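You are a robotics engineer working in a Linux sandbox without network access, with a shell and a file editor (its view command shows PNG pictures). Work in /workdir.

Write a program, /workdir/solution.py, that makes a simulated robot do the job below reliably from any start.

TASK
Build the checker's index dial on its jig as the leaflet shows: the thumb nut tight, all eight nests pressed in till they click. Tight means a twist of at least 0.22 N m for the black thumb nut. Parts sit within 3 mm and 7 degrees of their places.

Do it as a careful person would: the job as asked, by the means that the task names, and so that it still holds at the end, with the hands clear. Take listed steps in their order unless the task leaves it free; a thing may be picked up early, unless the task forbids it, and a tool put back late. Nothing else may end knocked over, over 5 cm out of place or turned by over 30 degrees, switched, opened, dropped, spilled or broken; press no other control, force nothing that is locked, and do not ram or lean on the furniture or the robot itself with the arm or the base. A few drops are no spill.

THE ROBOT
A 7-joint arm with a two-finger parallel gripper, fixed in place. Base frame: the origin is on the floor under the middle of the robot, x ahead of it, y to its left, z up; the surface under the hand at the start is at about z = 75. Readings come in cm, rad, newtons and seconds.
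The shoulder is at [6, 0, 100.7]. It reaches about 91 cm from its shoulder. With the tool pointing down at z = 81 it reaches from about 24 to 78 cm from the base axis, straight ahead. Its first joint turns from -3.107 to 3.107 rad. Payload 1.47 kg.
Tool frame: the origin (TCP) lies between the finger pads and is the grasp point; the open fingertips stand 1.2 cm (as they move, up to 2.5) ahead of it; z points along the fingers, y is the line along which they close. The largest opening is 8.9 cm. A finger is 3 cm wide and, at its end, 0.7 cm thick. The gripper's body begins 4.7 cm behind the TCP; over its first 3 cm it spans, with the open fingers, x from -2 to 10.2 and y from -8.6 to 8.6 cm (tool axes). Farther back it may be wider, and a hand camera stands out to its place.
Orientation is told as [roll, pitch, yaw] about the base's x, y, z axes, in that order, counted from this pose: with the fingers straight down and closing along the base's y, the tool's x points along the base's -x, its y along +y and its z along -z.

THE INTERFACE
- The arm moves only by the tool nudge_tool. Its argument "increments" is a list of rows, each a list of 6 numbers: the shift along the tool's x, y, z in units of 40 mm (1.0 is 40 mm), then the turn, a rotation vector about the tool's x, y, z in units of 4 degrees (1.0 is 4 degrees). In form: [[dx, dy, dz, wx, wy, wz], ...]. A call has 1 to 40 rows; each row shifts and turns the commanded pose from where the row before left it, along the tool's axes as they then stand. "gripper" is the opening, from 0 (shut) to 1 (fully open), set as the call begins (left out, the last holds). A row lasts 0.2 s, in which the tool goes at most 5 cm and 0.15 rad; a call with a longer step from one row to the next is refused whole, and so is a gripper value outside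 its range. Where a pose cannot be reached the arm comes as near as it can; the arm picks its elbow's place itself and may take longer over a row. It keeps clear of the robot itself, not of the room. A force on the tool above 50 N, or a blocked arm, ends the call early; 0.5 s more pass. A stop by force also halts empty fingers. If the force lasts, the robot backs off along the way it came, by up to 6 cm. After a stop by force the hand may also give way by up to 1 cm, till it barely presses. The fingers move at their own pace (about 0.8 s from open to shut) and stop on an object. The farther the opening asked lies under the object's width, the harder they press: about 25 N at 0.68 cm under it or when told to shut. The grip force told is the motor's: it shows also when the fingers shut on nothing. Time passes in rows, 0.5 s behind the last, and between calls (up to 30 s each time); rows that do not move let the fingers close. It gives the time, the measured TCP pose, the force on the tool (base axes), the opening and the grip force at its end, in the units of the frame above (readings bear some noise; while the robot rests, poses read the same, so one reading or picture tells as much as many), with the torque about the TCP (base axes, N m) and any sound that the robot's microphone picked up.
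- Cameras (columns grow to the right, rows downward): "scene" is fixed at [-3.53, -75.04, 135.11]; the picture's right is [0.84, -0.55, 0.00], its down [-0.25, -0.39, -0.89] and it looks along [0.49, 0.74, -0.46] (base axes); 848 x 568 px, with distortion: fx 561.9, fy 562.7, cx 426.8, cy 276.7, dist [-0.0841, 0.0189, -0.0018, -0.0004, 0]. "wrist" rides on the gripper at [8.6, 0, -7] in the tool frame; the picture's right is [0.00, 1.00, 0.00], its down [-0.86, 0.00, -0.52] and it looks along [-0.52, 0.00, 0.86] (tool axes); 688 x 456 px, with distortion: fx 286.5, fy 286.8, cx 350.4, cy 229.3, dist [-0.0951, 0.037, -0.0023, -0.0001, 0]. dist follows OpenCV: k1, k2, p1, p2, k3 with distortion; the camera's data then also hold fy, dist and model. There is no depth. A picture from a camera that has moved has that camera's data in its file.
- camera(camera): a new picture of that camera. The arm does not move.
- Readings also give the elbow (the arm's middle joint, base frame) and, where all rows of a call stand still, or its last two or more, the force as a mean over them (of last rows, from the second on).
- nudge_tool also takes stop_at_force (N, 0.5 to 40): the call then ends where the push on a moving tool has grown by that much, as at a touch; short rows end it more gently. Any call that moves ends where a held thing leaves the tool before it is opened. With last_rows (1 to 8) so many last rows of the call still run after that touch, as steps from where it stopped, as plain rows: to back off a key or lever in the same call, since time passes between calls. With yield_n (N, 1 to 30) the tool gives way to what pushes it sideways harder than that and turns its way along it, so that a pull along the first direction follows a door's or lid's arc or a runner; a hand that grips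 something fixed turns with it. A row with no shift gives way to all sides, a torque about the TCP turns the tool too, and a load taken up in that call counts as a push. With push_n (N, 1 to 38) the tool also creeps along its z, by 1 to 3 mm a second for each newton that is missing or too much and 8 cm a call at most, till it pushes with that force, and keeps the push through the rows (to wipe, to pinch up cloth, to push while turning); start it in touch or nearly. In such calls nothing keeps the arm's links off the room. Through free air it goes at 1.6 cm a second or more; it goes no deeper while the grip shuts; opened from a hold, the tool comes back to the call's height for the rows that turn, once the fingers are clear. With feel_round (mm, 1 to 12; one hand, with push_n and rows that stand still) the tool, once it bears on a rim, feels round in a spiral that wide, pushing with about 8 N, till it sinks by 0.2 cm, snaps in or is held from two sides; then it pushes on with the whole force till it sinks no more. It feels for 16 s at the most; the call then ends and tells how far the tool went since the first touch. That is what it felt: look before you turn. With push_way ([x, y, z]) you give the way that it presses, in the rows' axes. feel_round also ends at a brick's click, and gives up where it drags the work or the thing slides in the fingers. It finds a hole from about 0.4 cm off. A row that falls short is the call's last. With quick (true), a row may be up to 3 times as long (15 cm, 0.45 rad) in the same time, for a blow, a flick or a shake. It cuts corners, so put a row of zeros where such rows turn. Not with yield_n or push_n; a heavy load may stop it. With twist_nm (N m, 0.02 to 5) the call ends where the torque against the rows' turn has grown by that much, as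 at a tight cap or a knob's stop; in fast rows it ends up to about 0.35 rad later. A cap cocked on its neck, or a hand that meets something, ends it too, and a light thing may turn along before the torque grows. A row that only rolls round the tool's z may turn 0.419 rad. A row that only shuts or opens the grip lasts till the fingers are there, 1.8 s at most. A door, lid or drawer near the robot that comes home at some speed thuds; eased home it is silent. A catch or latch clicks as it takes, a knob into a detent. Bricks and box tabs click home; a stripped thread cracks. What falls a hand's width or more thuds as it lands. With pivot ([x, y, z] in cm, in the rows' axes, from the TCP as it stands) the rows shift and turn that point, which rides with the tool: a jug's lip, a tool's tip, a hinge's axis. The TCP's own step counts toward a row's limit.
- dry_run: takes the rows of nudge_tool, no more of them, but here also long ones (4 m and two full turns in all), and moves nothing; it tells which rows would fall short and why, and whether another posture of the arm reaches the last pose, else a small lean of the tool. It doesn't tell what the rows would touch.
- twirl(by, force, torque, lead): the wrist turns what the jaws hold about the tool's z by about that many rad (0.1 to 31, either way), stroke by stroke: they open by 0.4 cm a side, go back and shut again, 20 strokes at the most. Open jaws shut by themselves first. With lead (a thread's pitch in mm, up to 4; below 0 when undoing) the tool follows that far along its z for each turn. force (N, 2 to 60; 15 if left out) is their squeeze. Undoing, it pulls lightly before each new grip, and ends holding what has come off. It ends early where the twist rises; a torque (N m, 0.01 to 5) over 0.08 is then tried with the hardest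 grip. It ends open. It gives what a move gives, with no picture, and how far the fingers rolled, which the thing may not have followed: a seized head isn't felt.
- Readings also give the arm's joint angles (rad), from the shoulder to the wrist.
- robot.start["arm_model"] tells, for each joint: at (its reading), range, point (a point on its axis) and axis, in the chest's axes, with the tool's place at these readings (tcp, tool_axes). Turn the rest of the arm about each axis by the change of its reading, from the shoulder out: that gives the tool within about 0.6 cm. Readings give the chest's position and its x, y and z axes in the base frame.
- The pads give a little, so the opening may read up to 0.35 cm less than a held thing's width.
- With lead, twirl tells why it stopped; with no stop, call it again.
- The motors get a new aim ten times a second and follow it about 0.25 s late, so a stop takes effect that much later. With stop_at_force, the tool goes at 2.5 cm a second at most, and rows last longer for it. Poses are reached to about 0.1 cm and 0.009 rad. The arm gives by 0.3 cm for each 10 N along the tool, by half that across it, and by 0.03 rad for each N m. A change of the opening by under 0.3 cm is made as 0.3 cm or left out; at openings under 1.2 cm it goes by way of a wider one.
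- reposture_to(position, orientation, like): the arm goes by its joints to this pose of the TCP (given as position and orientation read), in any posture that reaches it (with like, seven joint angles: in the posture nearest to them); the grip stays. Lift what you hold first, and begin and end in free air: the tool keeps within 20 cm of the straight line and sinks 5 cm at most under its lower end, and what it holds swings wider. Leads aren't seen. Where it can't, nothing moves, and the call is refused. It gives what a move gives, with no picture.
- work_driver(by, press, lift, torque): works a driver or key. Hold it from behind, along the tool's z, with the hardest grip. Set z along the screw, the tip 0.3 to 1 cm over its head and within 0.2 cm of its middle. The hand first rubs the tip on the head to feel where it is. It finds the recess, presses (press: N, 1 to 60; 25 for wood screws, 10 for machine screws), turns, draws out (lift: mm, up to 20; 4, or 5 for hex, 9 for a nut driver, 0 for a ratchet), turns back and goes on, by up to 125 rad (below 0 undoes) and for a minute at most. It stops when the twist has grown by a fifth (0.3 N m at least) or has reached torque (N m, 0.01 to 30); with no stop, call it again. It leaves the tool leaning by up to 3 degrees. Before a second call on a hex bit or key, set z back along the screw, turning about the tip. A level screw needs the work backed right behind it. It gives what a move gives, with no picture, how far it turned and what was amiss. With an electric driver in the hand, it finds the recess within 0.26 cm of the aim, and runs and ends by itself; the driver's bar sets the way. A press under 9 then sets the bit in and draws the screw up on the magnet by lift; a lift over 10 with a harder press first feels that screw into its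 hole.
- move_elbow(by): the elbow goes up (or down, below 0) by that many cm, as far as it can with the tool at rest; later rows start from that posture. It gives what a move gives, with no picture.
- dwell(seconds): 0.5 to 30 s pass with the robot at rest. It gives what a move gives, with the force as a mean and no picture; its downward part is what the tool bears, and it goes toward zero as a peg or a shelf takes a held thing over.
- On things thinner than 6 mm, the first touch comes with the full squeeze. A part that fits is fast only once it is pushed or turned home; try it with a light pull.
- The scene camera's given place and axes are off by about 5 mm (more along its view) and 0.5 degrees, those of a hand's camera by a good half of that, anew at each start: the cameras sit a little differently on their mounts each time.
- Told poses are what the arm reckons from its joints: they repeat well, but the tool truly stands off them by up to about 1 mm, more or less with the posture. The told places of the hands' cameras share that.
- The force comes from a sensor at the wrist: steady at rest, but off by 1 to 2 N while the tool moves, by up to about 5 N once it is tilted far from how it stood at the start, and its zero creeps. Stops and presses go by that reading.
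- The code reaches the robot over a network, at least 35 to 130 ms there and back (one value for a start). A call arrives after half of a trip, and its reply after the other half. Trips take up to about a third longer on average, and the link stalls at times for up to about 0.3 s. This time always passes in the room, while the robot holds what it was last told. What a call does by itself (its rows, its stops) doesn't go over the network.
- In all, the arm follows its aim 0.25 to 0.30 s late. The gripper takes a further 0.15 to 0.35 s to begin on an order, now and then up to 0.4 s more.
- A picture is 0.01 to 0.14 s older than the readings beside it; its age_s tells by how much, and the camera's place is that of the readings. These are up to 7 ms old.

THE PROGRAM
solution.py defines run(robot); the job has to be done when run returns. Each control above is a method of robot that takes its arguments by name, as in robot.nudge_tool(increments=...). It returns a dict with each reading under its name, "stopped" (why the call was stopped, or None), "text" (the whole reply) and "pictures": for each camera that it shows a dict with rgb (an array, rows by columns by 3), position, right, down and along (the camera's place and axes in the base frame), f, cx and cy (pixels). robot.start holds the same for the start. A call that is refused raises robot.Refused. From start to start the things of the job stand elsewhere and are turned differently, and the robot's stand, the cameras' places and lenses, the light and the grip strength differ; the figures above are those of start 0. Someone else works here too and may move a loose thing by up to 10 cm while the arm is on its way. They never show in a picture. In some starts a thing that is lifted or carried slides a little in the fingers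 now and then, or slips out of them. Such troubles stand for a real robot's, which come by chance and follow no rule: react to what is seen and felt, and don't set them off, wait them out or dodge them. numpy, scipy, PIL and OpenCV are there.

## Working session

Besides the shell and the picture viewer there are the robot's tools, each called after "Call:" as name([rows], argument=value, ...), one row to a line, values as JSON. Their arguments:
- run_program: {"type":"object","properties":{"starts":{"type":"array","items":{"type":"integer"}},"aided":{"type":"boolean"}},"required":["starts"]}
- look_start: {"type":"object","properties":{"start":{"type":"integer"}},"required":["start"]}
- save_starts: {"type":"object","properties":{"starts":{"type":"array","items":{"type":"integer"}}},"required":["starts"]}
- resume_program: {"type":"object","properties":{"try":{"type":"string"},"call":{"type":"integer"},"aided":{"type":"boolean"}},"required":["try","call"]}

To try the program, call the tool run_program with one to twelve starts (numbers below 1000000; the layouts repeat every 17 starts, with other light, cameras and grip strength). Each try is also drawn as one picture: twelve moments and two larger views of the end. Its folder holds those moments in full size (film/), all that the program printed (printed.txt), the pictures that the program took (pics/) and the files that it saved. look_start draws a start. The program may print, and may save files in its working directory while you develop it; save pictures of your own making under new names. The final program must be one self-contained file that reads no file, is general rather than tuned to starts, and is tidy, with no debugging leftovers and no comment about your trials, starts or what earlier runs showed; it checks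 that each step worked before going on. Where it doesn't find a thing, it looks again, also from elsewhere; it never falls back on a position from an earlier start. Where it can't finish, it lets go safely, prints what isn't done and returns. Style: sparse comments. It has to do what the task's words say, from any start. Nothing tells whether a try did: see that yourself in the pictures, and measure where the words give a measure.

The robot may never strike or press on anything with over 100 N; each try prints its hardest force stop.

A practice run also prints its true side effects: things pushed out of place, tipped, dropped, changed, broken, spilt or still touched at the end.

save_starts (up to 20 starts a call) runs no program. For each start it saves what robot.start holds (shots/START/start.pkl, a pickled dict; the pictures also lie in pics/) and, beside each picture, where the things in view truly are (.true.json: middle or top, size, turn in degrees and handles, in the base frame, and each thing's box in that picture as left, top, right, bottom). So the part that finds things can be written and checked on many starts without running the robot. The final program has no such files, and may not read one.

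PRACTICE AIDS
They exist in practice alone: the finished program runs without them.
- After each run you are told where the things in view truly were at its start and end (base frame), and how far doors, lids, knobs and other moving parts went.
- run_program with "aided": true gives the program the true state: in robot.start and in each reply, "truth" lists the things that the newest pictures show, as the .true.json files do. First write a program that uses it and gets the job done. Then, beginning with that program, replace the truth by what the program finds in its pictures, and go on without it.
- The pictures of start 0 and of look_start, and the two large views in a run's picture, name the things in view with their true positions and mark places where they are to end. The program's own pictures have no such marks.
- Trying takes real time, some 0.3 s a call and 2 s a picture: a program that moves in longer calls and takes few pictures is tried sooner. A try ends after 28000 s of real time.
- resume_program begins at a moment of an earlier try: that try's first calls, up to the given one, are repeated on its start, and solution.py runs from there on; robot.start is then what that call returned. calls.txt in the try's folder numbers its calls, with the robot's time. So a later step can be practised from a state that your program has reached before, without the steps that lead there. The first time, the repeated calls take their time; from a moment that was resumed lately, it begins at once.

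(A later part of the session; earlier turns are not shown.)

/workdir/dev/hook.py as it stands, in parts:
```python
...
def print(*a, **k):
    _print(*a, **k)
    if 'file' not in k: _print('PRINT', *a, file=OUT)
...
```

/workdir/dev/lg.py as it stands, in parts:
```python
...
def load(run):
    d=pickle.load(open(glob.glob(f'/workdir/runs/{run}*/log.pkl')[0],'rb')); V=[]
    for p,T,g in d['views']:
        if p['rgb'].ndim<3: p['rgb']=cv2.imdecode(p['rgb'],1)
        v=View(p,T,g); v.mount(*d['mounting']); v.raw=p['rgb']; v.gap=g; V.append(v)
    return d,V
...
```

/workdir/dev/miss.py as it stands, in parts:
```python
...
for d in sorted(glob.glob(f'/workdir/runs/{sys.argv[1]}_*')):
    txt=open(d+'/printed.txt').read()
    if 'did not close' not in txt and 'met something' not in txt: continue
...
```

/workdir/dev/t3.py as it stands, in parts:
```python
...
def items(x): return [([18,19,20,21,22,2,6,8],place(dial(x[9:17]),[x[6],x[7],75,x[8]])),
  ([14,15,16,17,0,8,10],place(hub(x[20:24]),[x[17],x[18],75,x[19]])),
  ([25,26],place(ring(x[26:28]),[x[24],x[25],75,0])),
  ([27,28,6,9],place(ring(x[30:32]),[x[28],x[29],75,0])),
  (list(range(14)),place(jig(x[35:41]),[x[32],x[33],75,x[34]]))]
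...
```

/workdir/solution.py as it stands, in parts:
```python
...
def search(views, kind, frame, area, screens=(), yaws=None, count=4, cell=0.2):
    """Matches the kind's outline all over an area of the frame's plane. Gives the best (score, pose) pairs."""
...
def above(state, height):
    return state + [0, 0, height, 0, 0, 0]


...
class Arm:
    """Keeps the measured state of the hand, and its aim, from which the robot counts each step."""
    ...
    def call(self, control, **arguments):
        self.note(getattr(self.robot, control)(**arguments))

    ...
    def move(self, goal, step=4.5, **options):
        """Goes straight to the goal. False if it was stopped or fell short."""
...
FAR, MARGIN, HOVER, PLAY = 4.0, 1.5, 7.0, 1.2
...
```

View /workdir/dev/o.png

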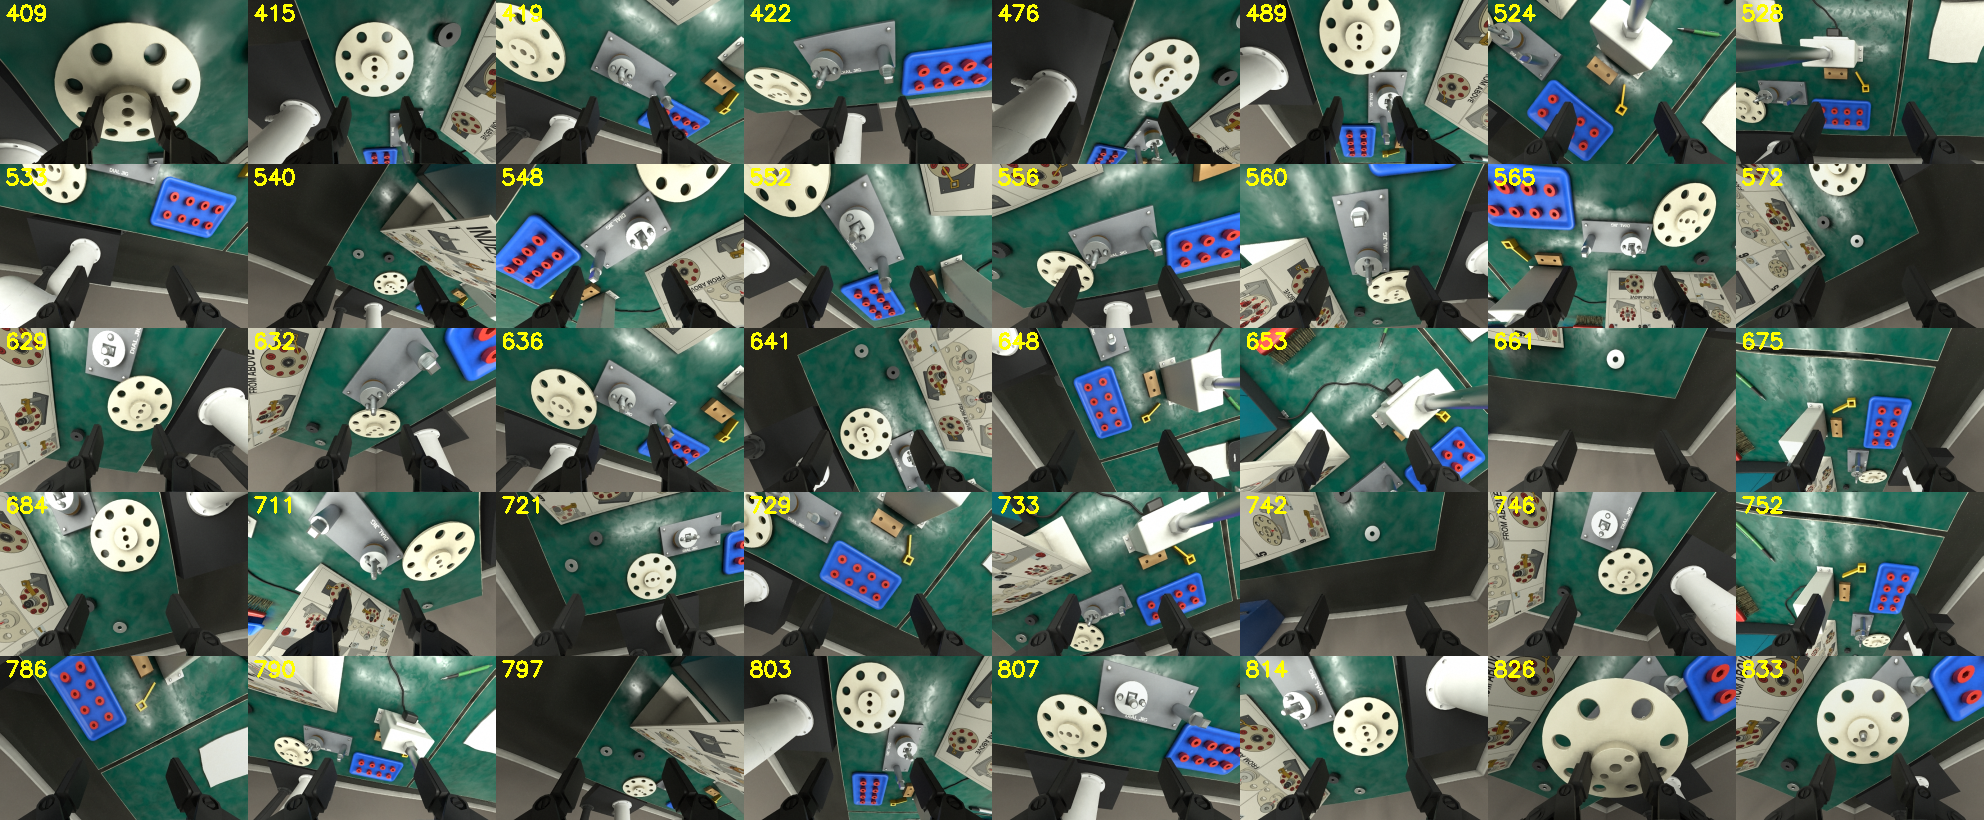

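```bash
cd /workdir && grep -H "slipped\|could not be lifted" runs/0{35,36,41,44,45,57,59}_*/printed.txt | sed 's#runs/##; s#/printed.txt##'; echo; sed -n 434,442p runs/059_start123456/calls.txt; echo; cat dev/src/d_arm.py
```

```text
035_start47:dowel 1 in the hub: the part could not be lifted
035_start48:dial on the dowels: the part could not be lifted
036_start111:gate on the post: the part slipped out of the fingers
036_start40:gate on the post: the part slipped out of the fingers
036_start42:hub on the key: the part could not be lifted
041_start11120:thrust ring on the spindle: the part could not be lifted
045_start15164:clamp ring on the dial: the part could not be lifted
045_start210:hub on the key: the part slipped out of the fingers
045_start211:hub on the key: the part slipped out of the fingers
045_start232:dial on the dowels: the part could not be lifted
057_start301:hub on the key: the part slipped out of the fingers
057_start308:clamp ring on the dial: the part could not be lifted
059_start123456:dowel 2 in the hub: the part slipped out of the fingers
059_start123456:dial on the dowels: the part could not be lifted
059_start123456:dial on the dowels: the part slipped out of the fingers
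059_start123456:dial on the dowels: the part slipped out of the fingers
059_start123456:dial on the dowels: the part slipped out of the fingers

434 713.2 s camera
435 714.1 s nudge_tool
436 718.0 s nudge_tool
437 719.4 s nudge_tool
438 719.5 s camera
439 721.3 s nudge_tool
440 722.5 s nudge_tool
441 724.0 s nudge_tool
442 725.2 s nudge_tool

# ---------------------------------------------------------------- the arm

# A state of the hand is [x, y, z, yaw, lean, roll], with the yaw unwrapped as the wrist joint allows.

def tool_pose(states):
    states = np.asarray(states, float)
    T = np.zeros(states.shape[:-1] + (4, 4))
    T[..., :3, :3] = Rotation.from_euler('ZYX', states[..., 3:]).as_matrix() @ FINGERS_DOWN
    T[..., :3, 3], T[..., 3, 3] = states[..., :3], 1
    return T


def azimuth(points):
    return np.arctan2(points[..., 1] - SHOULDER[1], points[..., 0] - SHOULDER[0])


def state_of(T):
    T = np.asarray(T)
    turn, side = T[..., :3, :3] @ FINGERS_DOWN, azimuth(T[..., :3, 3])
    yaw = side + (np.arctan2(turn[..., 1, 0], turn[..., 0, 0]) - side) % (2 * np.pi)
    lean, roll = -np.arcsin(np.clip(turn[..., 2, 0], -1, 1)), np.arctan2(turn[..., 2, 1], turn[..., 2, 2])
    return np.concatenate([T[..., :3, 3], np.stack([yaw, lean, roll], -1)], -1)


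def near_robot(side, turn, radius, height):
    return np.r_[SHOULDER[:2] + radius * np.array([np.cos(side), np.sin(side)]), BENCH + height, side + turn, 0, 0]


def above(state, height):
    return state + [0, 0, height, 0, 0, 0]


def effort(a, b):
    return np.hypot(norm((a - b)[..., :3], axis=-1) / 20, norm((a - b)[..., 3:], axis=-1) / 0.7)


class Arm:
    """Keeps the measured state of the hand, and its aim, from which the robot counts each step."""

    def __init__(self, robot):
        self.robot = robot
        self.model = robot.start['arm_model']
        self.mounting = np.zeros(6), np.zeros(3)
        self.sounds = ''
        self.note(robot.start)
        self.aim = self.state.copy()
        self.view = View(robot.start['pictures']['wrist'], self.tool, self.gap)

    @property
    def lens(self):
        return apply(inv(self.view.tool), self.view.T[:3, 3])

    def note(self, reply):
        position, (roll, lean, yaw) = np.array(reply['position']), reply['orientation']
        wrist = azimuth(position) + np.pi - reply['joint angles'][6]
        self.state = np.r_[position, wrist + wrap(yaw - wrist), lean, roll]
        self.tool = tool_pose(self.state)
        self.gap = reply['finger_gap']
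        self.sounds += str(reply.get('heard') or '')
        self.reply = reply

    def call(self, control, **arguments):
        self.note(getattr(self.robot, control)(**arguments))

    def picture(self):
        self.view = View(self.robot.camera(camera='wrist')['pictures']['wrist'], self.tool, self.gap)
        self.view.mount(*self.mounting)
        return self.view

    def grip(self, opening):
        self.call('nudge_tool', increments=[[0] * 6], gripper=float(np.clip(opening / FULL_OPENING, 0, 1)))

    def move(self, goal, step=4.5, **options):
        """Goes straight to the goal. False if it was stopped or fell short."""
        way = goal - self.aim
        count = int(max(norm(way[:3]) / step, norm(way[3:]) / 0.14)) + 1
        states = np.linspace(self.aim, goal, count + 1)
        for first in range(0, count, 40):
            leg = states[first:first + 41]
            T = tool_pose(leg)
            steps = inv(T[:-1]) @ T[1:]
            rows = np.c_[steps[:, :3, 3] / 4, Rotation.from_matrix(steps[:, :3, :3]).as_rotvec() / rad(4)]
            self.call('nudge_tool', increments=rows.tolist(), **options)
            short = self.state - leg[-1]
            if self.reply['stopped'] or norm(short[:3]) > 0.8 or norm(short[3:]) > 0.06:
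                on_line = "row's line" in (self.reply['stopped'] or '')
                along = (self.state - leg[0])[:3] @ way[:3] / (way[:3] @ way[:3] + 1e-9)
                self.aim = leg[0] + along * way if on_line else self.state.copy()
                return False
            self.aim = leg[-1] + 0.4 * short
        return True

    def press(self, push, **options):
        down = (-UP @ self.tool[:3, :3]).tolist()
        self.call('nudge_tool', increments=[[0] * 6] * (3 if options else 15), push_n=push, push_way=down, **options)
        self.aim = self.state.copy()

    def screw(self, angle, push):
        self.call('nudge_tool', increments=[[0, 0, 0, 0, 0, 2]] * round(angle / rad(8)), push_n=push)
        self.aim = self.state.copy()

    def twirl(self, angle, torque):
        self.call('twirl', by=angle, force=15, torque=torque, lead=np.sign(angle) * THREAD_LEAD)
        self.aim = self.state.copy()

    def glide(self, goal, step=4.5):
        """A long move in stages, between which the drifting elbow is brought back."""
        self.straighten()
        for state in np.linspace(self.aim, goal, int(effort(self.aim, goal)) + 2)[1:]:
            if not self.move(state, step):
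                return False
            self.straighten()
        return True

    def straighten(self):
        """Brings the elbow into the arm's upright plane, in steps so small that the tool hardly stirs."""
        for _ in range(5):
            joints = np.array(self.reply['joint angles'])
            if abs(joints[2]) < 0.2:
                return
            third, marks = joints[2] - np.clip(joints[2], -0.35, 0.35), self.tool_marks(joints)
            like = least_squares(lambda q: np.r_[self.tool_marks(q) - marks, 20 * (q[2] - third)], joints).x
            if abs(like[6]) > WRIST_LIMIT:
                return
            try:
                self.call('reposture_to', position=self.aim[:3].tolist(), like=like.tolist(),
                          orientation=wrap(self.aim[:2:-1]).tolist())
            except self.robot.Refused:
                return

    def tool_marks(self, joints):
        """Where three points that ride with the tool are at these joint angles."""
        model = self.model
        marks = model['tcp'] + 15 * np.array(model['tool_axes'])
        for point, axis, turn in list(zip(model['point'], model['axis'], joints - model['at']))[::-1]:
            marks = Rotation.from_rotvec(turn * np.array(axis)).apply(marks - point) + point
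        return marks.ravel()
```

```bash
cd /workdir && cat dev/src/b_things.py | sed -n 1,260p
```

```text
# ---------------------------------------------------------------- the things of the job

BRIGHT, RED, BLUE, NOT_GREEN = (0.6, 0.2, 0.2), (1.0, 0.0, 0.0), (0.0, -1.0, 1.0), (1.0, -1.0, 0.0)


@dataclass(eq=False)
class Kind:
    name: str
    outline: np.ndarray
    level: float                # height of the face that is searched for
    channel: tuple              # mix of colours in which that face stands out
    solids: tuple = ()
    period: float = 0.0         # turn after which it looks the same; 0 if round
    colour: str = ''
    width: float = 0.0          # across the grip
    band: tuple = (0.0, 0.0)    # heights between which the fingers may hold it
    offsets: tuple = (0.0,)     # how far off the middle of the pads it may be held
    drop: float = 0.0           # height over its seat at which the hand can go no lower

    @property
    def top(self):
        return self.outline[self.outline[:, 6] == 0]

    @cached_property
    def rims(self):
        return np.vstack([self.top] + [solid.base() for solid in self.solids])

    @property
    def radius(self):
        return norm(self.outline[:, :2], axis=1).max()

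    @property
    def middle(self):
        return self.level / 2 * UP

    def edges(self, eye):
        """Points and directions of the clear edges that show from an eye above, all in the thing's own frame."""
        facing = dot(unit(eye - self.outline[:, :3]), self.outline[:, 3:6])[:, 0] > 0.3
        rows = self.outline[facing | (self.outline[:, 6] == 0)]
        return rows[:, :3], np.cross(UP, rows[:, 3:6])

    def all_edges(self, eye):
        """The same for an eye on any side, with the flanks."""
        flanks = [side * s.radius * unit(np.cross(UP, eye)) + (s.T[2, 3] + z) * UP for s in self.solids if s.radius
                  for side in (-1, 1) for z in np.arange(0.15 - s.half[2], s.half[2] - 0.1, 0.2)]
        points = np.vstack([self.rims[:, :3], *flanks])
        ways = np.vstack([np.cross(UP, self.rims[:, 3:6])] + [UP] * len(flanks))
        rays = points + np.array([0.2, 0.5, 1, 2, 3])[:, None, None] * unit(eye - points)
        shown = np.min([solid.gap(rays) for solid in self.solids], axis=(0, 1)) > -0.03
        return points[shown], ways[shown]


POST, DOWEL_CIRCLE, NEST_CIRCLE = 11.0, 1.9, 6.4
NEST_PLACES = [(NEST_CIRCLE * np.cos(a), NEST_CIRCLE * np.sin(a)) for a in rad(22.5 + 45 * np.arange(8))]
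FIRM_TORQUE, LEAST_TORQUE = 0.45, 0.3   # N m
THREAD_LEAD = 1.5                       # mm
BLADE = pose(yaw=rad(205))

JIG = Kind('jig', np.vstack([rectangle(-5.93, 13.45, -4.95, 4.95, 1.18, 0.6), circle(2.46, 2.0, n=48),
                             circle(1.16, 7.77, POST, n=24), rectangle(POST - 0.5, POST + 0.5, -0.5, 0.5, 10, 0.25),
                             circle(0.4, 9.5, n=12)]), 1.18, BRIGHT,
           (box(-6, 13.5, -5, 5, 0, 1.2), *[cylinder(0.45, 0, 1.6, x, y) for x in (-4.8, 12.3) for y in (-3.8, 3.8)],
            cylinder(2.5, 0, 2), box(-0.7, 0.7, -1, 1, 0, 5.2), cylinder(0.6, 0, 9.5),
            cylinder(1.2, 0, 7.8, POST), box(POST - 0.7, POST + 0.7, -0.7, 0.7, 0, 10)), 2 * np.pi)
LEAFLET = Kind('leaflet', lines([(-21, 1.5), (-21, 0), (21, 0), (21, 1.5)], 0.3, 0.5), 0.3, RED,
               (box(-21.5, 21.5, 0, 1, 0, 30).at(pose(roll=rad(-27))), box(-21.5, 21.5, 0.2, 19.5, 0, 1),
                box(-21.5, 21.5, 9, 19.5, 0, 18)), 2 * np.pi)
MAST = Kind('mast', np.vstack([lines([(-8, 5.6), (-8, 0), (-6, 0)], 0.2), lines([(-6, 0), (6, 0)], 0.2),
                               lines([(6, 0), (8, 0), (8, 2)], 0.2)]), 0.2, RED,
            (box(-6, 6, -0.1, 6.1, 0, 16.5), box(-8, 8, 0, 6, 0, 0.7), cylinder(1.4, 0, 90, 0, 3)), 2 * np.pi)
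BLOCK = Kind('dowel block', rectangle(-4.22, 4.22, -1.99, 1.99, 1.8), 1.8, RED,
             (box(-4.2, 4.2, -2, 2, 0, 1.8),), np.pi, 'warm')
TRAY = Kind('nest tray', rectangle(-12.3, 12.3, -7.35, 7.35, 1.2, 0.6), 1.2, BLUE,
            (box(-11, 11, -6.1, 6.1, 0, 0.3), *[box(-12.3, 12.3, 6.1 * s, 7.35 * s, 0, 1.4) for s in (-1, 1)],
             *[box(11 * s, 12.3 * s, -7.35, 7.35, 0, 1.4) for s in (-1, 1)]), np.pi, 'blue')

THRUST_RING = Kind('thrust ring', np.vstack([circle(2.69, 1, n=48), circle(1.27, 0.94, n=28, hole=True),
                                             circle(2.68, 0.1, foot=True)]), 1.0, RED,
                   (cylinder(2.7, 0, 1),), 0, 'warm', 5.4, (0.25, 1.0), drop=0.55)
HUB = Kind('hub', np.vstack([circle(2.8, 2.37, n=48), rectangle(-0.8, 0.8, -1.1, 1.1, 2.4, 0.25, hole=True),
                             *[circle(0.5, 2.4, x, n=12, hole=True) for x in (-DOWEL_CIRCLE, DOWEL_CIRCLE)],
                             circle(2.79, 0.05, foot=True)]), 2.4, BRIGHT,
           (cylinder(2.8, 0, 2.4),), np.pi, 'pale', 5.6, (0.35, 2.4))
DOWEL = Kind('dowel', np.vstack([circle(0.29, 3.79, n=16), circle(0.4, 3.67, n=16, foot=True),
                                 circle(0.4, 0.1, n=40, foot=True)]), 3.8, BRIGHT,
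             (cylinder(0.4, 0, 3.8),), 0, 'pale', 0.8, (1.65, 3.8), (0.75, -0.75), drop=1.0)
DIAL = Kind('dial', np.vstack([circle(8.5, 0.78, n=72), *[circle(1.0, 0.78, *p, n=14, hole=True) for p in NEST_PLACES],
                               circle(0.66, 2.16, n=16, hole=True),
                               *[circle(0.46, 2.16, x, n=16, hole=True) for x in (-DOWEL_CIRCLE, DOWEL_CIRCLE)]]),
            0.78, BRIGHT, (cylinder(8.5, 0, 0.8), cylinder(2.7, 0.8, 2.2)), np.pi, 'pale', 5.4, (1.0, 2.2))
CLAMP_RING = Kind('clamp ring', np.vstack([circle(2.29, 0.97, n=48), circle(0.73, 1, n=24, hole=True),
                                           circle(2.27, 0.03, foot=True)]), 1.0, BRIGHT,
                  (cylinder(2.3, 0, 1),), 0, 'pale', 4.6, (0.2, 1.0), (0.0, -1.0))
NUT = Kind('thumb nut', np.vstack([circle(2.06, 2.2, n=48), circle(0.59, 2.2, n=16, hole=True),
                                   circle(2.08, 0.82, foot=True)]), 2.2, NOT_GREEN,
           (cylinder(2.1, 0.8, 2.2), cylinder(1.15, 0, 0.8)), 0, 'dark', 4.2, (0.5, 2.2))
NEST = Kind('nest', np.vstack([circle(1.3, 2), circle(0.49, 1.96, n=12, hole=True),
                               circle(1.01, 0.28, n=24, foot=True)]), 2.0, RED,
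            (cylinder(1.3, 0.8, 2), cylinder(0.95, 0, 0.8)), 0, 'red', 2.6, (0.65, 2.0), drop=0.3)
BLADE_CORNERS = apply(BLADE, [(1.7, -0.25, 0), (7.4, -0.25, 0), (7.4, 0.25, 0), (1.7, 0.25, 0)])[:, :2]
GATE = Kind('gate', np.vstack([lines([(-1.3, -1.3), (1.3, -1.3), (1.3, 1.3), (-1.3, 1.3), (-1.3, -0.2)], 2, 0.25),
                               rectangle(-0.85, 0.85, -0.85, 0.85, 2, 0.3, hole=True), lines(BLADE_CORNERS, 2)]),
            2.0, RED, (box(-1.3, 1.3, -1.3, 1.3, 0, 2), box(1, 7.4, -0.25, 0.25, 0, 2).at(BLADE)),
            2 * np.pi, 'warm', 2.6, (0.4, 2.0), (0.0, 1.45, -1.45))
TWO_FACED = THRUST_RING, HUB, DOWEL, CLAMP_RING

CHECKER = box(-42, 3, 31, 70, 0, 46)
COLUMN = cylinder(7.5, 60, 112, *SHOULDER[:2])


@dataclass(eq=False)
class Thing:
    kind: Kind
    T: np.ndarray
    stray: bool = False         # has fallen and does not stand as it did

    @property
    def middle(self):
        return apply(self.T, self.kind.middle)

    @property
    def lies(self):
        return tilt_of(self.T) > rad(40)

    def solids(self):
        return [solid.at(self.T) for solid in self.kind.solids]


def flipped(kind, T):
    return T @ pose(z=kind.level, roll=np.pi)


def fingertip(opening):
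    """How far the fingertips stand ahead of the TCP."""
    return np.sqrt(5.5 ** 2 - (opening / 2 - 0.9) ** 2) - 2.96


@lru_cache(maxsize=None)
def hand_solids(opening):
    y, tip = opening / 2, fingertip(opening)
    solids = [box(-2.3, 2.3, -5, 5, -8, -4.7, 1.5), box(-3.4, 3.4, -5.5, 5.5, -13, -8, 2.5)]
    for side in (-1, 1):
        for half, thick, far, near in ((1.5, 0.8, 0, 2), (1.5, 1.3, 2, 4), (1.4, 3.2, 4, 6), (1.2, 4.2, 6, 9)):
            solids.append(box(-half, half, side * y, side * (y + thick), tip - near, tip - far))
    return solids


@lru_cache(maxsize=None)
def hand_points(opening, spacing):
    others = [box(-5.6, -2.5, -1.6, 1.6, -12.8, -8.3), box(7.2, 11, -1.8, 1.8, -9.3, -5.3), box(3, 7.2, -1, 1, -13, -9),
              cylinder(4.0, -20, -13), box(-1.3, 1.3, -5.8, 5.8, -18, -15.3), cylinder(4.6, -30, -20)]
    return np.vstack([s.skin(spacing if min(s.half) < 0.7 else 2 * spacing) for s in hand_solids(opening) + others])
```

```bash
cd /workdir && cat > dev/diag_dial.py <<'E'


def run(robot):
    arm = Arm.__new__(Arm); arm.robot = robot; arm.sounds = ''
    arm.call('nudge_tool', increments=[[0] * 6] * 3); arm.aim = arm.state.copy()
    def show(tag):
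        t = robot.camera(camera='wrist')['truth']
        t = t['things'] if isinstance(t, dict) else t
        d = next((x for x in t if x['name'] == 'index dial'), None)
        r = arm.reply
        print(tag, 'z', r['position'][2], 'gap', r['finger_gap'], 'grip', r['gripper_force'], 'F', r['ft_force'], 'T', r['wrist_torque'],
              r['stopped'], r.get('heard'), d and np.round(np.array(d['middle']) - r['position'], 2))
    show('gripped')
    ok = arm.move(above(arm.aim, 2.5), 0.5, stop_at_force=20); show(f'lift {ok}')
    for k in range(3):
        arm.call('nudge_tool', increments=[[0] * 6] * 10); show('wait')
    ok = arm.move(above(arm.aim, HOVER - 2.5), 2); show(f'lift {ok}')
    print(arm.reply['text'][:600])
E
cat dev/final_v3.py dev/diag_dial.py > solution.py
```

```text
(no output)
```

Call:
resume_program(try="059_start123456", call=366, aided=true)

```text
start 123456: the program crashed; ended at 606 s after 2 calls; force stops 0; side effects: id dial is still touched; picture: runs/060_start123456/film.png
truly, at the start (base frame, cm): bronze thrust ring middle [46.3, 5.8, 75.5], turned -21.0 degrees; dial hub middle [29.2, -0.1, 76.2], turned 29.0 degrees; index dial middle [31.7, 14.7, 76.1], turned -96.0 degrees; steel clamp ring middle [39.8, 31.2, 75.5], turned -161.0 degrees; steel dowel middle [48.7, -29.9, 77.4], turned -90.0 degrees; steel dowel middle [48.7, -34.3, 77.4], turned -90.0 degrees; yellow reject gate middle [45.9, -42.1, 76.0], turned -173.0 degrees; red nest middle [27.8, -25.9, 76.3], turned -91.0 degrees; red nest middle [27.7, -31.1, 76.3], turned -91.0 degrees; red nest middle [27.7, -36.3, 76.3], turned -91.0 degrees; red nest middle [27.6, -41.5, 76.3], turned -91.0 degrees; red nest middle [33.2, -25.9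, 76.3], turned -91.0 degrees; red nest middle [33.1, -31.1, 76.3], turned -91.0 degrees; red nest middle [33.1, -36.3, 76.3], turned -91.0 degrees; red nest middle [33.0, -41.5, 76.3], turned -91.0 degrees; black thumb nut middle [46.0, 20.0, 76.1], turned -143.0 degrees
truly, at the end (base frame, cm): bronze thrust ring middle [39.8, -5.9, 77.5], turned -21.0 degrees; dial hub middle [39.8, -6.0, 79.2], turned 90.0 degrees; index dial middle [31.8, 14.7, 76.1], turned -96.0 degrees; steel dowel middle [39.8, -4.1, 79.9], turned 179.0 degrees; steel dowel middle [39.8, -7.9, 79.9], turned -119.0 degrees; yellow reject gate middle [45.9, -42.1, 76.0], turned -173.0 degrees; red nest middle [27.8, -25.9, 76.3], turned -91.0 degrees; red nest middle [27.7, -31.1, 76.3], turned -91.0 degrees; red nest middle [27.7, -36.3, 76.3], turned -91.0 degrees; red nest middle [27.6, -41.5, 76.3], turned -91.0 degrees; red nest middle [33.2, -25.9, 76.3], turned -91.0 degrees; red nest middle [33.1, -31.1, 76.3], turned -91.0 degrees; red nest middle [33.1, -36.3, 76.3], turned -91.0 degrees; red nest middle [33.0, -41.5, 76.3], turned -91.0 degrees; black thumb nut middle [46.0, 20.0, 76.1], turned -143.0 degrees; leaflet middle [62.7, 9.0, 88.3], turned -90.0 degrees
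Traceback (most recent call last):
  File "solution.py", line 1710, in run
    show('gripped')
    ~~~~^^^^^^^^^^^
  File "solution.py", line 1709, in show
    r['stopped'], r.get('heard'), d and np.round(np.array(d['middle']) - r['position'], 2))
                                                          ~^^^^^^^^^^
KeyError: 'middle'
```

```bash
cd /workdir && python - <<'E'
import json,glob
f=sorted(glob.glob('shots/0/pics/*.true.json'))[0]
t=json.load(open(f)); t=t['things'] if isinstance(t,dict) else t
print([x for x in t if 'dial' in x['name']][:2])
E
```

```text
[{'name': 'dial hub', 'centre': [27.3, 12.1, 76.2], 'size': [5.6, 5.6, 2.4], 'yaw': 32.0, 'tilt': 0, 'foot_top_z': [75.0, 77.4], 'box': [300, 319, 331, 346]}, {'name': 'index dial', 'centre': [31.8, 33.0, 76.1], 'size': [17.0, 17.0, 2.2], 'yaw': -91.0, 'tilt': 0, 'foot_top_z': [75.0, 77.2], 'box': [258, 268, 336, 308]}]
```

```bash
cd /workdir && sed -i "s/d\['middle'\]/d['centre']/; s/r\['position'\], 2))/r['position'], 2), d and d['tilt'])/" dev/diag_dial.py && cat dev/final_v3.py dev/diag_dial.py > solution.py
```

```text
(no output)
```

Call:
resume_program(try="059_start123456", call=366, aided=true)

```text
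start 123456: the program ran to its end; ended at 618 s after 12 calls; force stops 0; side effects: none; picture: runs/061_start123456/film.png
truly, at the start (base frame, cm): bronze thrust ring middle [46.3, 5.8, 75.5], turned -21.0 degrees; dial hub middle [29.2, -0.1, 76.2], turned 29.0 degrees; index dial middle [31.7, 14.7, 76.1], turned -96.0 degrees; steel clamp ring middle [39.8, 31.2, 75.5], turned -161.0 degrees; steel dowel middle [48.7, -29.9, 77.4], turned -90.0 degrees; steel dowel middle [48.7, -34.3, 77.4], turned -90.0 degrees; yellow reject gate middle [45.9, -42.1, 76.0], turned -173.0 degrees; red nest middle [27.8, -25.9, 76.3], turned -91.0 degrees; red nest middle [27.7, -31.1, 76.3], turned -91.0 degrees; red nest middle [27.7, -36.3, 76.3], turned -91.0 degrees; red nest middle [27.6, -41.5, 76.3], turned -91.0 degrees; red nest middle [33.2, -25.9, 76.3], turned -91.0 degrees; red nest middle [33.1, -31.1, 76.3], turned -91.0 degrees; red nest middle [33.1, -36.3, 76.3], turned -91.0 degrees; red nest middle [33.0, -41.5, 76.3], turned -91.0 degrees; black thumb nut middle [46.0, 20.0, 76.1], turned -143.0 degrees
truly, at the end (base frame, cm): bronze thrust ring middle [39.8, -5.9, 77.5], turned -21.0 degrees; dial hub middle [39.8, -6.0, 79.2], turned 90.0 degrees; index dial middle [32.2, 14.8, 76.1], turned -95.0 degrees; steel clamp ring middle [39.8, 31.2, 75.5], turned -161.0 degrees; steel dowel middle [39.8, -4.1, 79.9], turned 179.0 degrees; steel dowel middle [39.8, -7.9, 79.9], turned -119.0 degrees; yellow reject gate middle [45.9, -42.1, 76.0], turned -173.0 degrees; red nest middle [27.8, -25.9, 76.3], turned -91.0 degrees; red nest middle [27.7, -31.1, 76.3], turned -91.0 degrees; red nest middle [27.7, -36.3, 76.3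], turned -91.0 degrees; red nest middle [27.6, -41.5, 76.3], turned -91.0 degrees; red nest middle [33.2, -25.9, 76.3], turned -91.0 degrees; red nest middle [33.1, -31.1, 76.3], turned -91.0 degrees; red nest middle [33.1, -36.3, 76.3], turned -91.0 degrees; red nest middle [33.0, -41.5, 76.3], turned -91.0 degrees; black thumb nut middle [46.0, 20.0, 76.1], turned -143.0 degrees
gripped z 78.26 gap 5.53 grip 24.0 F [-1.3, -0.4, 3.0] T [-0.03, 0.31, 0.03] None None [-0.02 -0.07 -2.16] 0
lift True z 80.79 gap 5.53 grip 24.1 F [0.1, 0.6, -3.3] T [-0.11, 0.01, -0.02] None None [ 0.03 -0.05 -2.19] 0
wait z 80.81 gap 5.53 grip 24.7 F [-0.1, 0.5, -2.9] T [-0.1, -0.02, -0.01] None None [ 0.03 -0.04 -2.11] 0
wait z 80.81 gap 5.53 grip 23.8 F [-0.1, 0.4, -3.0] T [-0.08, -0.02, -0.01] None None [ 0.03 -0.04 -2.11] 0
wait z 80.81 gap 5.53 grip 24.2 F [-0.2, 0.4, -3.0] T [-0.09, -0.03, -0.02] None None [ 0.03 -0.04 -2.11] 0
lift False z 85.38 gap 4.6 grip 0.2 F [0.0, 0.7, -0.5] T [-0.12, -0.01, -0.01] stopped in row 3: the held thing left the tool; the commanded pose is now the measured one None [ 0.42  0.03 -9.28] 0
t: 617.5
position: [31.78, 14.77, 85.38]
orientation: [-0.002, 0.004, -1.667]
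ft_force: [0.0, 0.7, -0.5]
wrist_torque: [-0.12, -0.01, -0.01]
finger_gap: 4.6
gripper_force: 0.2
joint angles: [0.588, -0.417, -0.075, 2.801, -0.038, 0.756, -0.925]
elbow: [0.3, -4.3, 129.61]
joints allow a turn about the tool's z of: [4.712, -2.967]
chest position: [0.0, 0.0, 100.69]
chest axes: [[1.0, 0.0, 0.0], [0.0, 1.0, 0.0], [0.0, 0.0, 1.0]]
stopped in row 3: the held thing left the tool; the commanded pose is now the measured one
```

```bash
cd /workdir && cat > dev/diag_print.py <<'E'


def run(robot):
    print({k: v for k, v in robot.start.items() if k in ('t', 'position', 'orientation', 'ft_force', 'finger_gap', 'gripper_force', 'wrist_torque', 'stopped', 'heard')})
    t = robot.camera(camera='wrist')['truth']
    t = t['things'] if isinstance(t, dict) else t
    print([(x['centre'], x['tilt']) for x in t if x['name'] == 'index dial'])
E
cat dev/final_v3.py dev/diag_print.py > solution.py; grep -n "HOVER\b.*=\|^HOVER\|PLAY *=" dev/src/*.py | head; sed -n '/def travel/,/^    def /p' dev/src/f_station.py; sed -n '/^def route/,/^def /p' dev/src/e_planning.py; sed -n 519,548p runs/059_start123456/calls.txt | tr '\n' ';'
```

```text
dev/src/e_planning.py:3:FAR, MARGIN, HOVER, PLAY = 4.0, 1.5, 7.0, 1.2
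    def travel(self, goal):
        self.follow(self.way_to(goal))

    def rest(self):
def route(start, goal, trail, points, solids):
    """The cheapest chain of straight moves from start to goal that keeps clear of the solids, or None."""
    def room(states):
        return gaps(states, points, solids).min(1)

    def free(i, j):
        states = np.linspace(nodes[i], nodes[j], int(14 * effort(nodes[i], nodes[j])) + 2)
        margin = min(rooms[i] - 0.2, rooms[j] - 0.2, MARGIN)
        leaves_reach = (np.diff(reachable(states[:-1]).astype(int)) < 0).any()
        return not leaves_reach and room(states[::4]).min() > margin and room(states).min() > margin

    nodes = np.array(waypoints(start, goal) + waypoints(goal, start) + list(trail))
    nodes = np.vstack([start, goal, nodes[reachable(nodes) & (room(nodes) > MARGIN + 0.5)]])
    rooms = room(nodes)
    cost, known = effort(nodes[:, None], nodes[None]) + 0.6, set()
    for _ in range(600):
        total, before = dijkstra(cost, indices=0, return_predecessors=True)
        if np.isinf(total[1]):
            return None
        chain = [1]
        while chain[0]:
            chain.insert(0, before[chain[0]])
        for i, j in zip(chain, chain[1:]):
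            if (i, j) not in known and not free(i, j):
                cost[i, j] = cost[j, i] = np.inf
                break
            known.add((i, j))
        else:
            return nodes[chain[1:]]


def span(kind, grasp):
519 832.3 s reposture_to;520 834.3 s nudge_tool;521 836.2 s reposture_to;522 837.4 s nudge_tool;523 837.5 s camera;524 839.0 s nudge_tool;525 840.4 s nudge_tool;526 842.6 s nudge_tool;527 844.6 s reposture_to;528 845.8 s reposture_to;529 847.0 s reposture_to;530 848.2 s reposture_to;531 849.4 s reposture_to;532 851.6 s nudge_tool;533 853.7 s reposture_to;534 853.8 s camera;535 855.3 s nudge_tool;536 856.7 s nudge_tool;537 857.8 s reposture_to;538 859.2 s nudge_tool;539 860.1 s reposture_to;540 861.2 s reposture_to;541 862.3 s reposture_to;542 863.4 s reposture_to;543 864.4 s reposture_to;544 864.5 s camera;545 865.7 s reposture_to;546 866.8 s reposture_to;547 867.9 s reposture_to;548 868.9 s reposture_to;
```

Call:
resume_program(try="059_start123456", call=441, aided=true)

```text
start 123456: the program ran to its end; ended at 724 s after 1 calls; force stops 0; side effects: none; picture: runs/062_start123456/film.png
truly, at the start (base frame, cm): bronze thrust ring middle [46.3, 5.8, 75.5], turned -21.0 degrees; dial hub middle [29.2, -0.1, 76.2], turned 29.0 degrees; index dial middle [31.7, 14.7, 76.1], turned -96.0 degrees; steel clamp ring middle [39.8, 31.2, 75.5], turned -161.0 degrees; steel dowel middle [48.7, -29.9, 77.4], turned -90.0 degrees; steel dowel middle [48.7, -34.3, 77.4], turned -90.0 degrees; yellow reject gate middle [45.9, -42.1, 76.0], turned -173.0 degrees; red nest middle [27.8, -25.9, 76.3], turned -91.0 degrees; red nest middle [27.7, -31.1, 76.3], turned -91.0 degrees; red nest middle [27.7, -36.3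, 76.3], turned -91.0 degrees; red nest middle [27.6, -41.5, 76.3], turned -91.0 degrees; red nest middle [33.2, -25.9, 76.3], turned -91.0 degrees; red nest middle [33.1, -31.1, 76.3], turned -91.0 degrees; red nest middle [33.1, -36.3, 76.3], turned -91.0 degrees; red nest middle [33.0, -41.5, 76.3], turned -91.0 degrees; black thumb nut middle [46.0, 20.0, 76.1], turned -143.0 degrees
truly, at the end (base frame, cm): bronze thrust ring middle [39.8, -5.9, 77.5], turned -21.0 degrees; dial hub middle [39.8, -6.0, 79.2], turned 90.0 degrees; index dial middle [31.7, 14.8, 76.1], turned -95.0 degrees; steel clamp ring middle [39.8, 31.2, 75.5], turned -161.0 degrees; steel dowel middle [39.8, -4.1, 79.9], turned 179.0 degrees; steel dowel middle [39.8, -7.9, 79.9], turned -119.0 degrees; yellow reject gate middle [45.9, -42.1, 76.0], turned -173.0 degrees; red nest middle [27.8, -25.9, 76.3], turned -91.0 degrees; red nest middle [27.7, -31.1, 76.3], turned -91.0 degrees; red nest middle [27.7, -36.3, 76.3], turned -91.0 degrees; red nest middle [27.6, -41.5, 76.3], turned -91.0 degrees; red nest middle [33.2, -25.9, 76.3], turned -91.0 degrees; red nest middle [33.1, -31.1, 76.3], turned -91.0 degrees; red nest middle [33.1, -36.3, 76.3], turned -91.0 degrees; red nest middle [33.0, -41.5, 76.3], turned -91.0 degrees; black thumb nut middle [46.0, 20.0, 76.1], turned -143.0 degrees
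{'stopped': None, 't': 724.0, 'position': [34.7, 1.23, 93.17], 'orientation': [0.0, 0.011, -1.566], 'ft_force': [-0.2, 0.4, -0.5], 'wrist_torque': [-0.09, -0.02, -0.02], 'finger_gap': 4.6, 'gripper_force': 0.1}
[([31.7, 14.8, 76.1], 0)]
```

```bash
cd /workdir && cat dev/final_v3.py dev/diag_dial.py > solution.py
```

```text
(no output)
```

Call:
resume_program(try="059_start123456", call=438, aided=true)

```text
start 123456: the program ran to its end; ended at 732 s after 12 calls; force stops 0; side effects: id dial is still touched; picture: runs/063_start123456/film.png
truly, at the start (base frame, cm): bronze thrust ring middle [46.3, 5.8, 75.5], turned -21.0 degrees; dial hub middle [29.2, -0.1, 76.2], turned 29.0 degrees; index dial middle [31.7, 14.7, 76.1], turned -96.0 degrees; steel clamp ring middle [39.8, 31.2, 75.5], turned -161.0 degrees; steel dowel middle [48.7, -29.9, 77.4], turned -90.0 degrees; steel dowel middle [48.7, -34.3, 77.4], turned -90.0 degrees; yellow reject gate middle [45.9, -42.1, 76.0], turned -173.0 degrees; red nest middle [27.8, -25.9, 76.3], turned -91.0 degrees; red nest middle [27.7, -31.1, 76.3], turned -91.0 degrees; red nest middle [27.7, -36.3, 76.3], turned -91.0 degrees; red nest middle [27.6, -41.5, 76.3], turned -91.0 degrees; red nest middle [33.2, -25.9, 76.3], turned -91.0 degrees; red nest middle [33.1, -31.1, 76.3], turned -91.0 degrees; red nest middle [33.1, -36.3, 76.3], turned -91.0 degrees; red nest middle [33.0, -41.5, 76.3], turned -91.0 degrees; black thumb nut middle [46.0, 20.0, 76.1], turned -143.0 degrees
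truly, at the end (base frame, cm): bronze thrust ring middle [39.8, -5.9, 77.5], turned -21.0 degrees; dial hub middle [39.8, -6.0, 79.2], turned 90.0 degrees; index dial middle [31.7, 14.8, 83.2], turned -95.0 degrees; steel clamp ring middle [39.8, 31.2, 75.5], turned -161.0 degrees; steel dowel middle [39.8, -4.1, 79.9], turned 179.0 degrees; steel dowel middle [39.8, -7.9, 79.9], turned -119.0 degrees; yellow reject gate middle [45.9, -42.1, 76.0], turned -173.0 degrees; red nest middle [27.8, -25.9, 76.3], turned -91.0 degrees; red nest middle [27.7, -31.1, 76.3], turned -91.0 degrees; red nest middle [27.7, -36.3, 76.3], turned -91.0 degrees; red nest middle [27.6, -41.5, 76.3], turned -91.0 degrees; red nest middle [33.2, -25.9, 76.3], turned -91.0 degrees; red nest middle [33.1, -31.1, 76.3], turned -91.0 degrees; red nest middle [33.1, -36.3, 76.3], turned -91.0 degrees; red nest middle [33.0, -41.5, 76.3], turned -91.0 degrees; black thumb nut middle [46.0, 20.0, 76.1], turned -143.0 degrees
gripped z 78.23 gap 5.53 grip 24.9 F [-1.2, -1.1, 2.9] T [-0.14, -0.1, -0.07] None None [-0.03  0.05 -2.13] 0
lift True z 80.8 gap 5.53 grip 24.8 F [-0.1, 0.2, -2.8] T [-0.07, 0.0, -0.01] None None [-0.02  0.04 -2.1 ] 0
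wait z 80.79 gap 5.53 grip 25.4 F [0.1, 0.4, -2.7] T [-0.08, 0.02, -0.01] None None [-0.02  0.04 -2.09] 0
wait z 80.79 gap 5.53 grip 24.5 F [0.1, 0.1, -2.6] T [-0.03, 0.02, -0.01] None None [-0.02  0.04 -2.09] 0
wait z 80.79 gap 5.53 grip 25.1 F [0.1, 0.1, -2.7] T [-0.04, 0.01, -0.01] None None [-0.02  0.04 -2.09] 0
lift True z 85.32 gap 5.53 grip 24.4 F [-0.1, 0.0, -3.0] T [-0.03, 0.0, -0.01] None None [ 0.01  0.05 -2.12] 0
t: 732.2
position: [31.69, 14.75, 85.32]
orientation: [-0.003, 0.003, -1.653]
ft_force: [-0.1, 0.0, -3.0]
wrist_torque: [-0.03, 0.0, -0.01]
finger_gap: 5.53
gripper_force: 24.4
joint angles: [0.545, -0.417, -0.026, 2.803, -0.01, 0.757, -0.962]
elbow: [0.01, -3.8, 129.59]
joints allow a turn about the tool's z of: [4.712, -2.967]
chest position: [0.0, 0.0, 100.69]
chest axes: [[1.0, 0.0, 0.0], [0.0, 1.0, 0.0], [0.0, 0.0, 1.0]]
```

```bash
cd /workdir && cp dev/final_v3.py solution.py && python - <<'E'
import cv2,numpy as np,json
ids=[476,480,484,489,494,499,503,515,607,611,615,619,688,692,704,707,711,716,807,814]
k=1800/5/688; ims=[]
for i in ids:
    im=cv2.resize(cv2.imread(f'runs/059_start123456/pics/{i:03d}_wrist.png'),None,fx=k,fy=k,interpolation=cv2.INTER_AREA); cv2.putText(im,str(i),(5,25),0,.9,(0,255,255),2); ims.append(im)
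cv2.imwrite('dev/o.png',np.vstack([np.hstack(ims[k:k+5]) for k in range(0,20,5)]))
import glob,re
p=sorted(int(re.search(r'(\d+)_wrist',f)[1]) for f in glob.glob('runs/059_start123456/pics/*_wrist.png'))[1:]
c=[int(l.split()[0]) for l in open('runs/059_start123456/calls.txt') if 'camera' in l]
m=dict(zip(p,c)); print({i:m[i] for i in ids})
E
```

```text
{476: 430, 480: 434, 484: 438, 489: 443, 494: 447, 499: 452, 503: 456, 515: 468, 607: 557, 611: 560, 615: 564, 619: 568, 688: 635, 692: 639, 704: 651, 707: 654, 711: 658, 716: 662, 807: 751, 814: 758}
```

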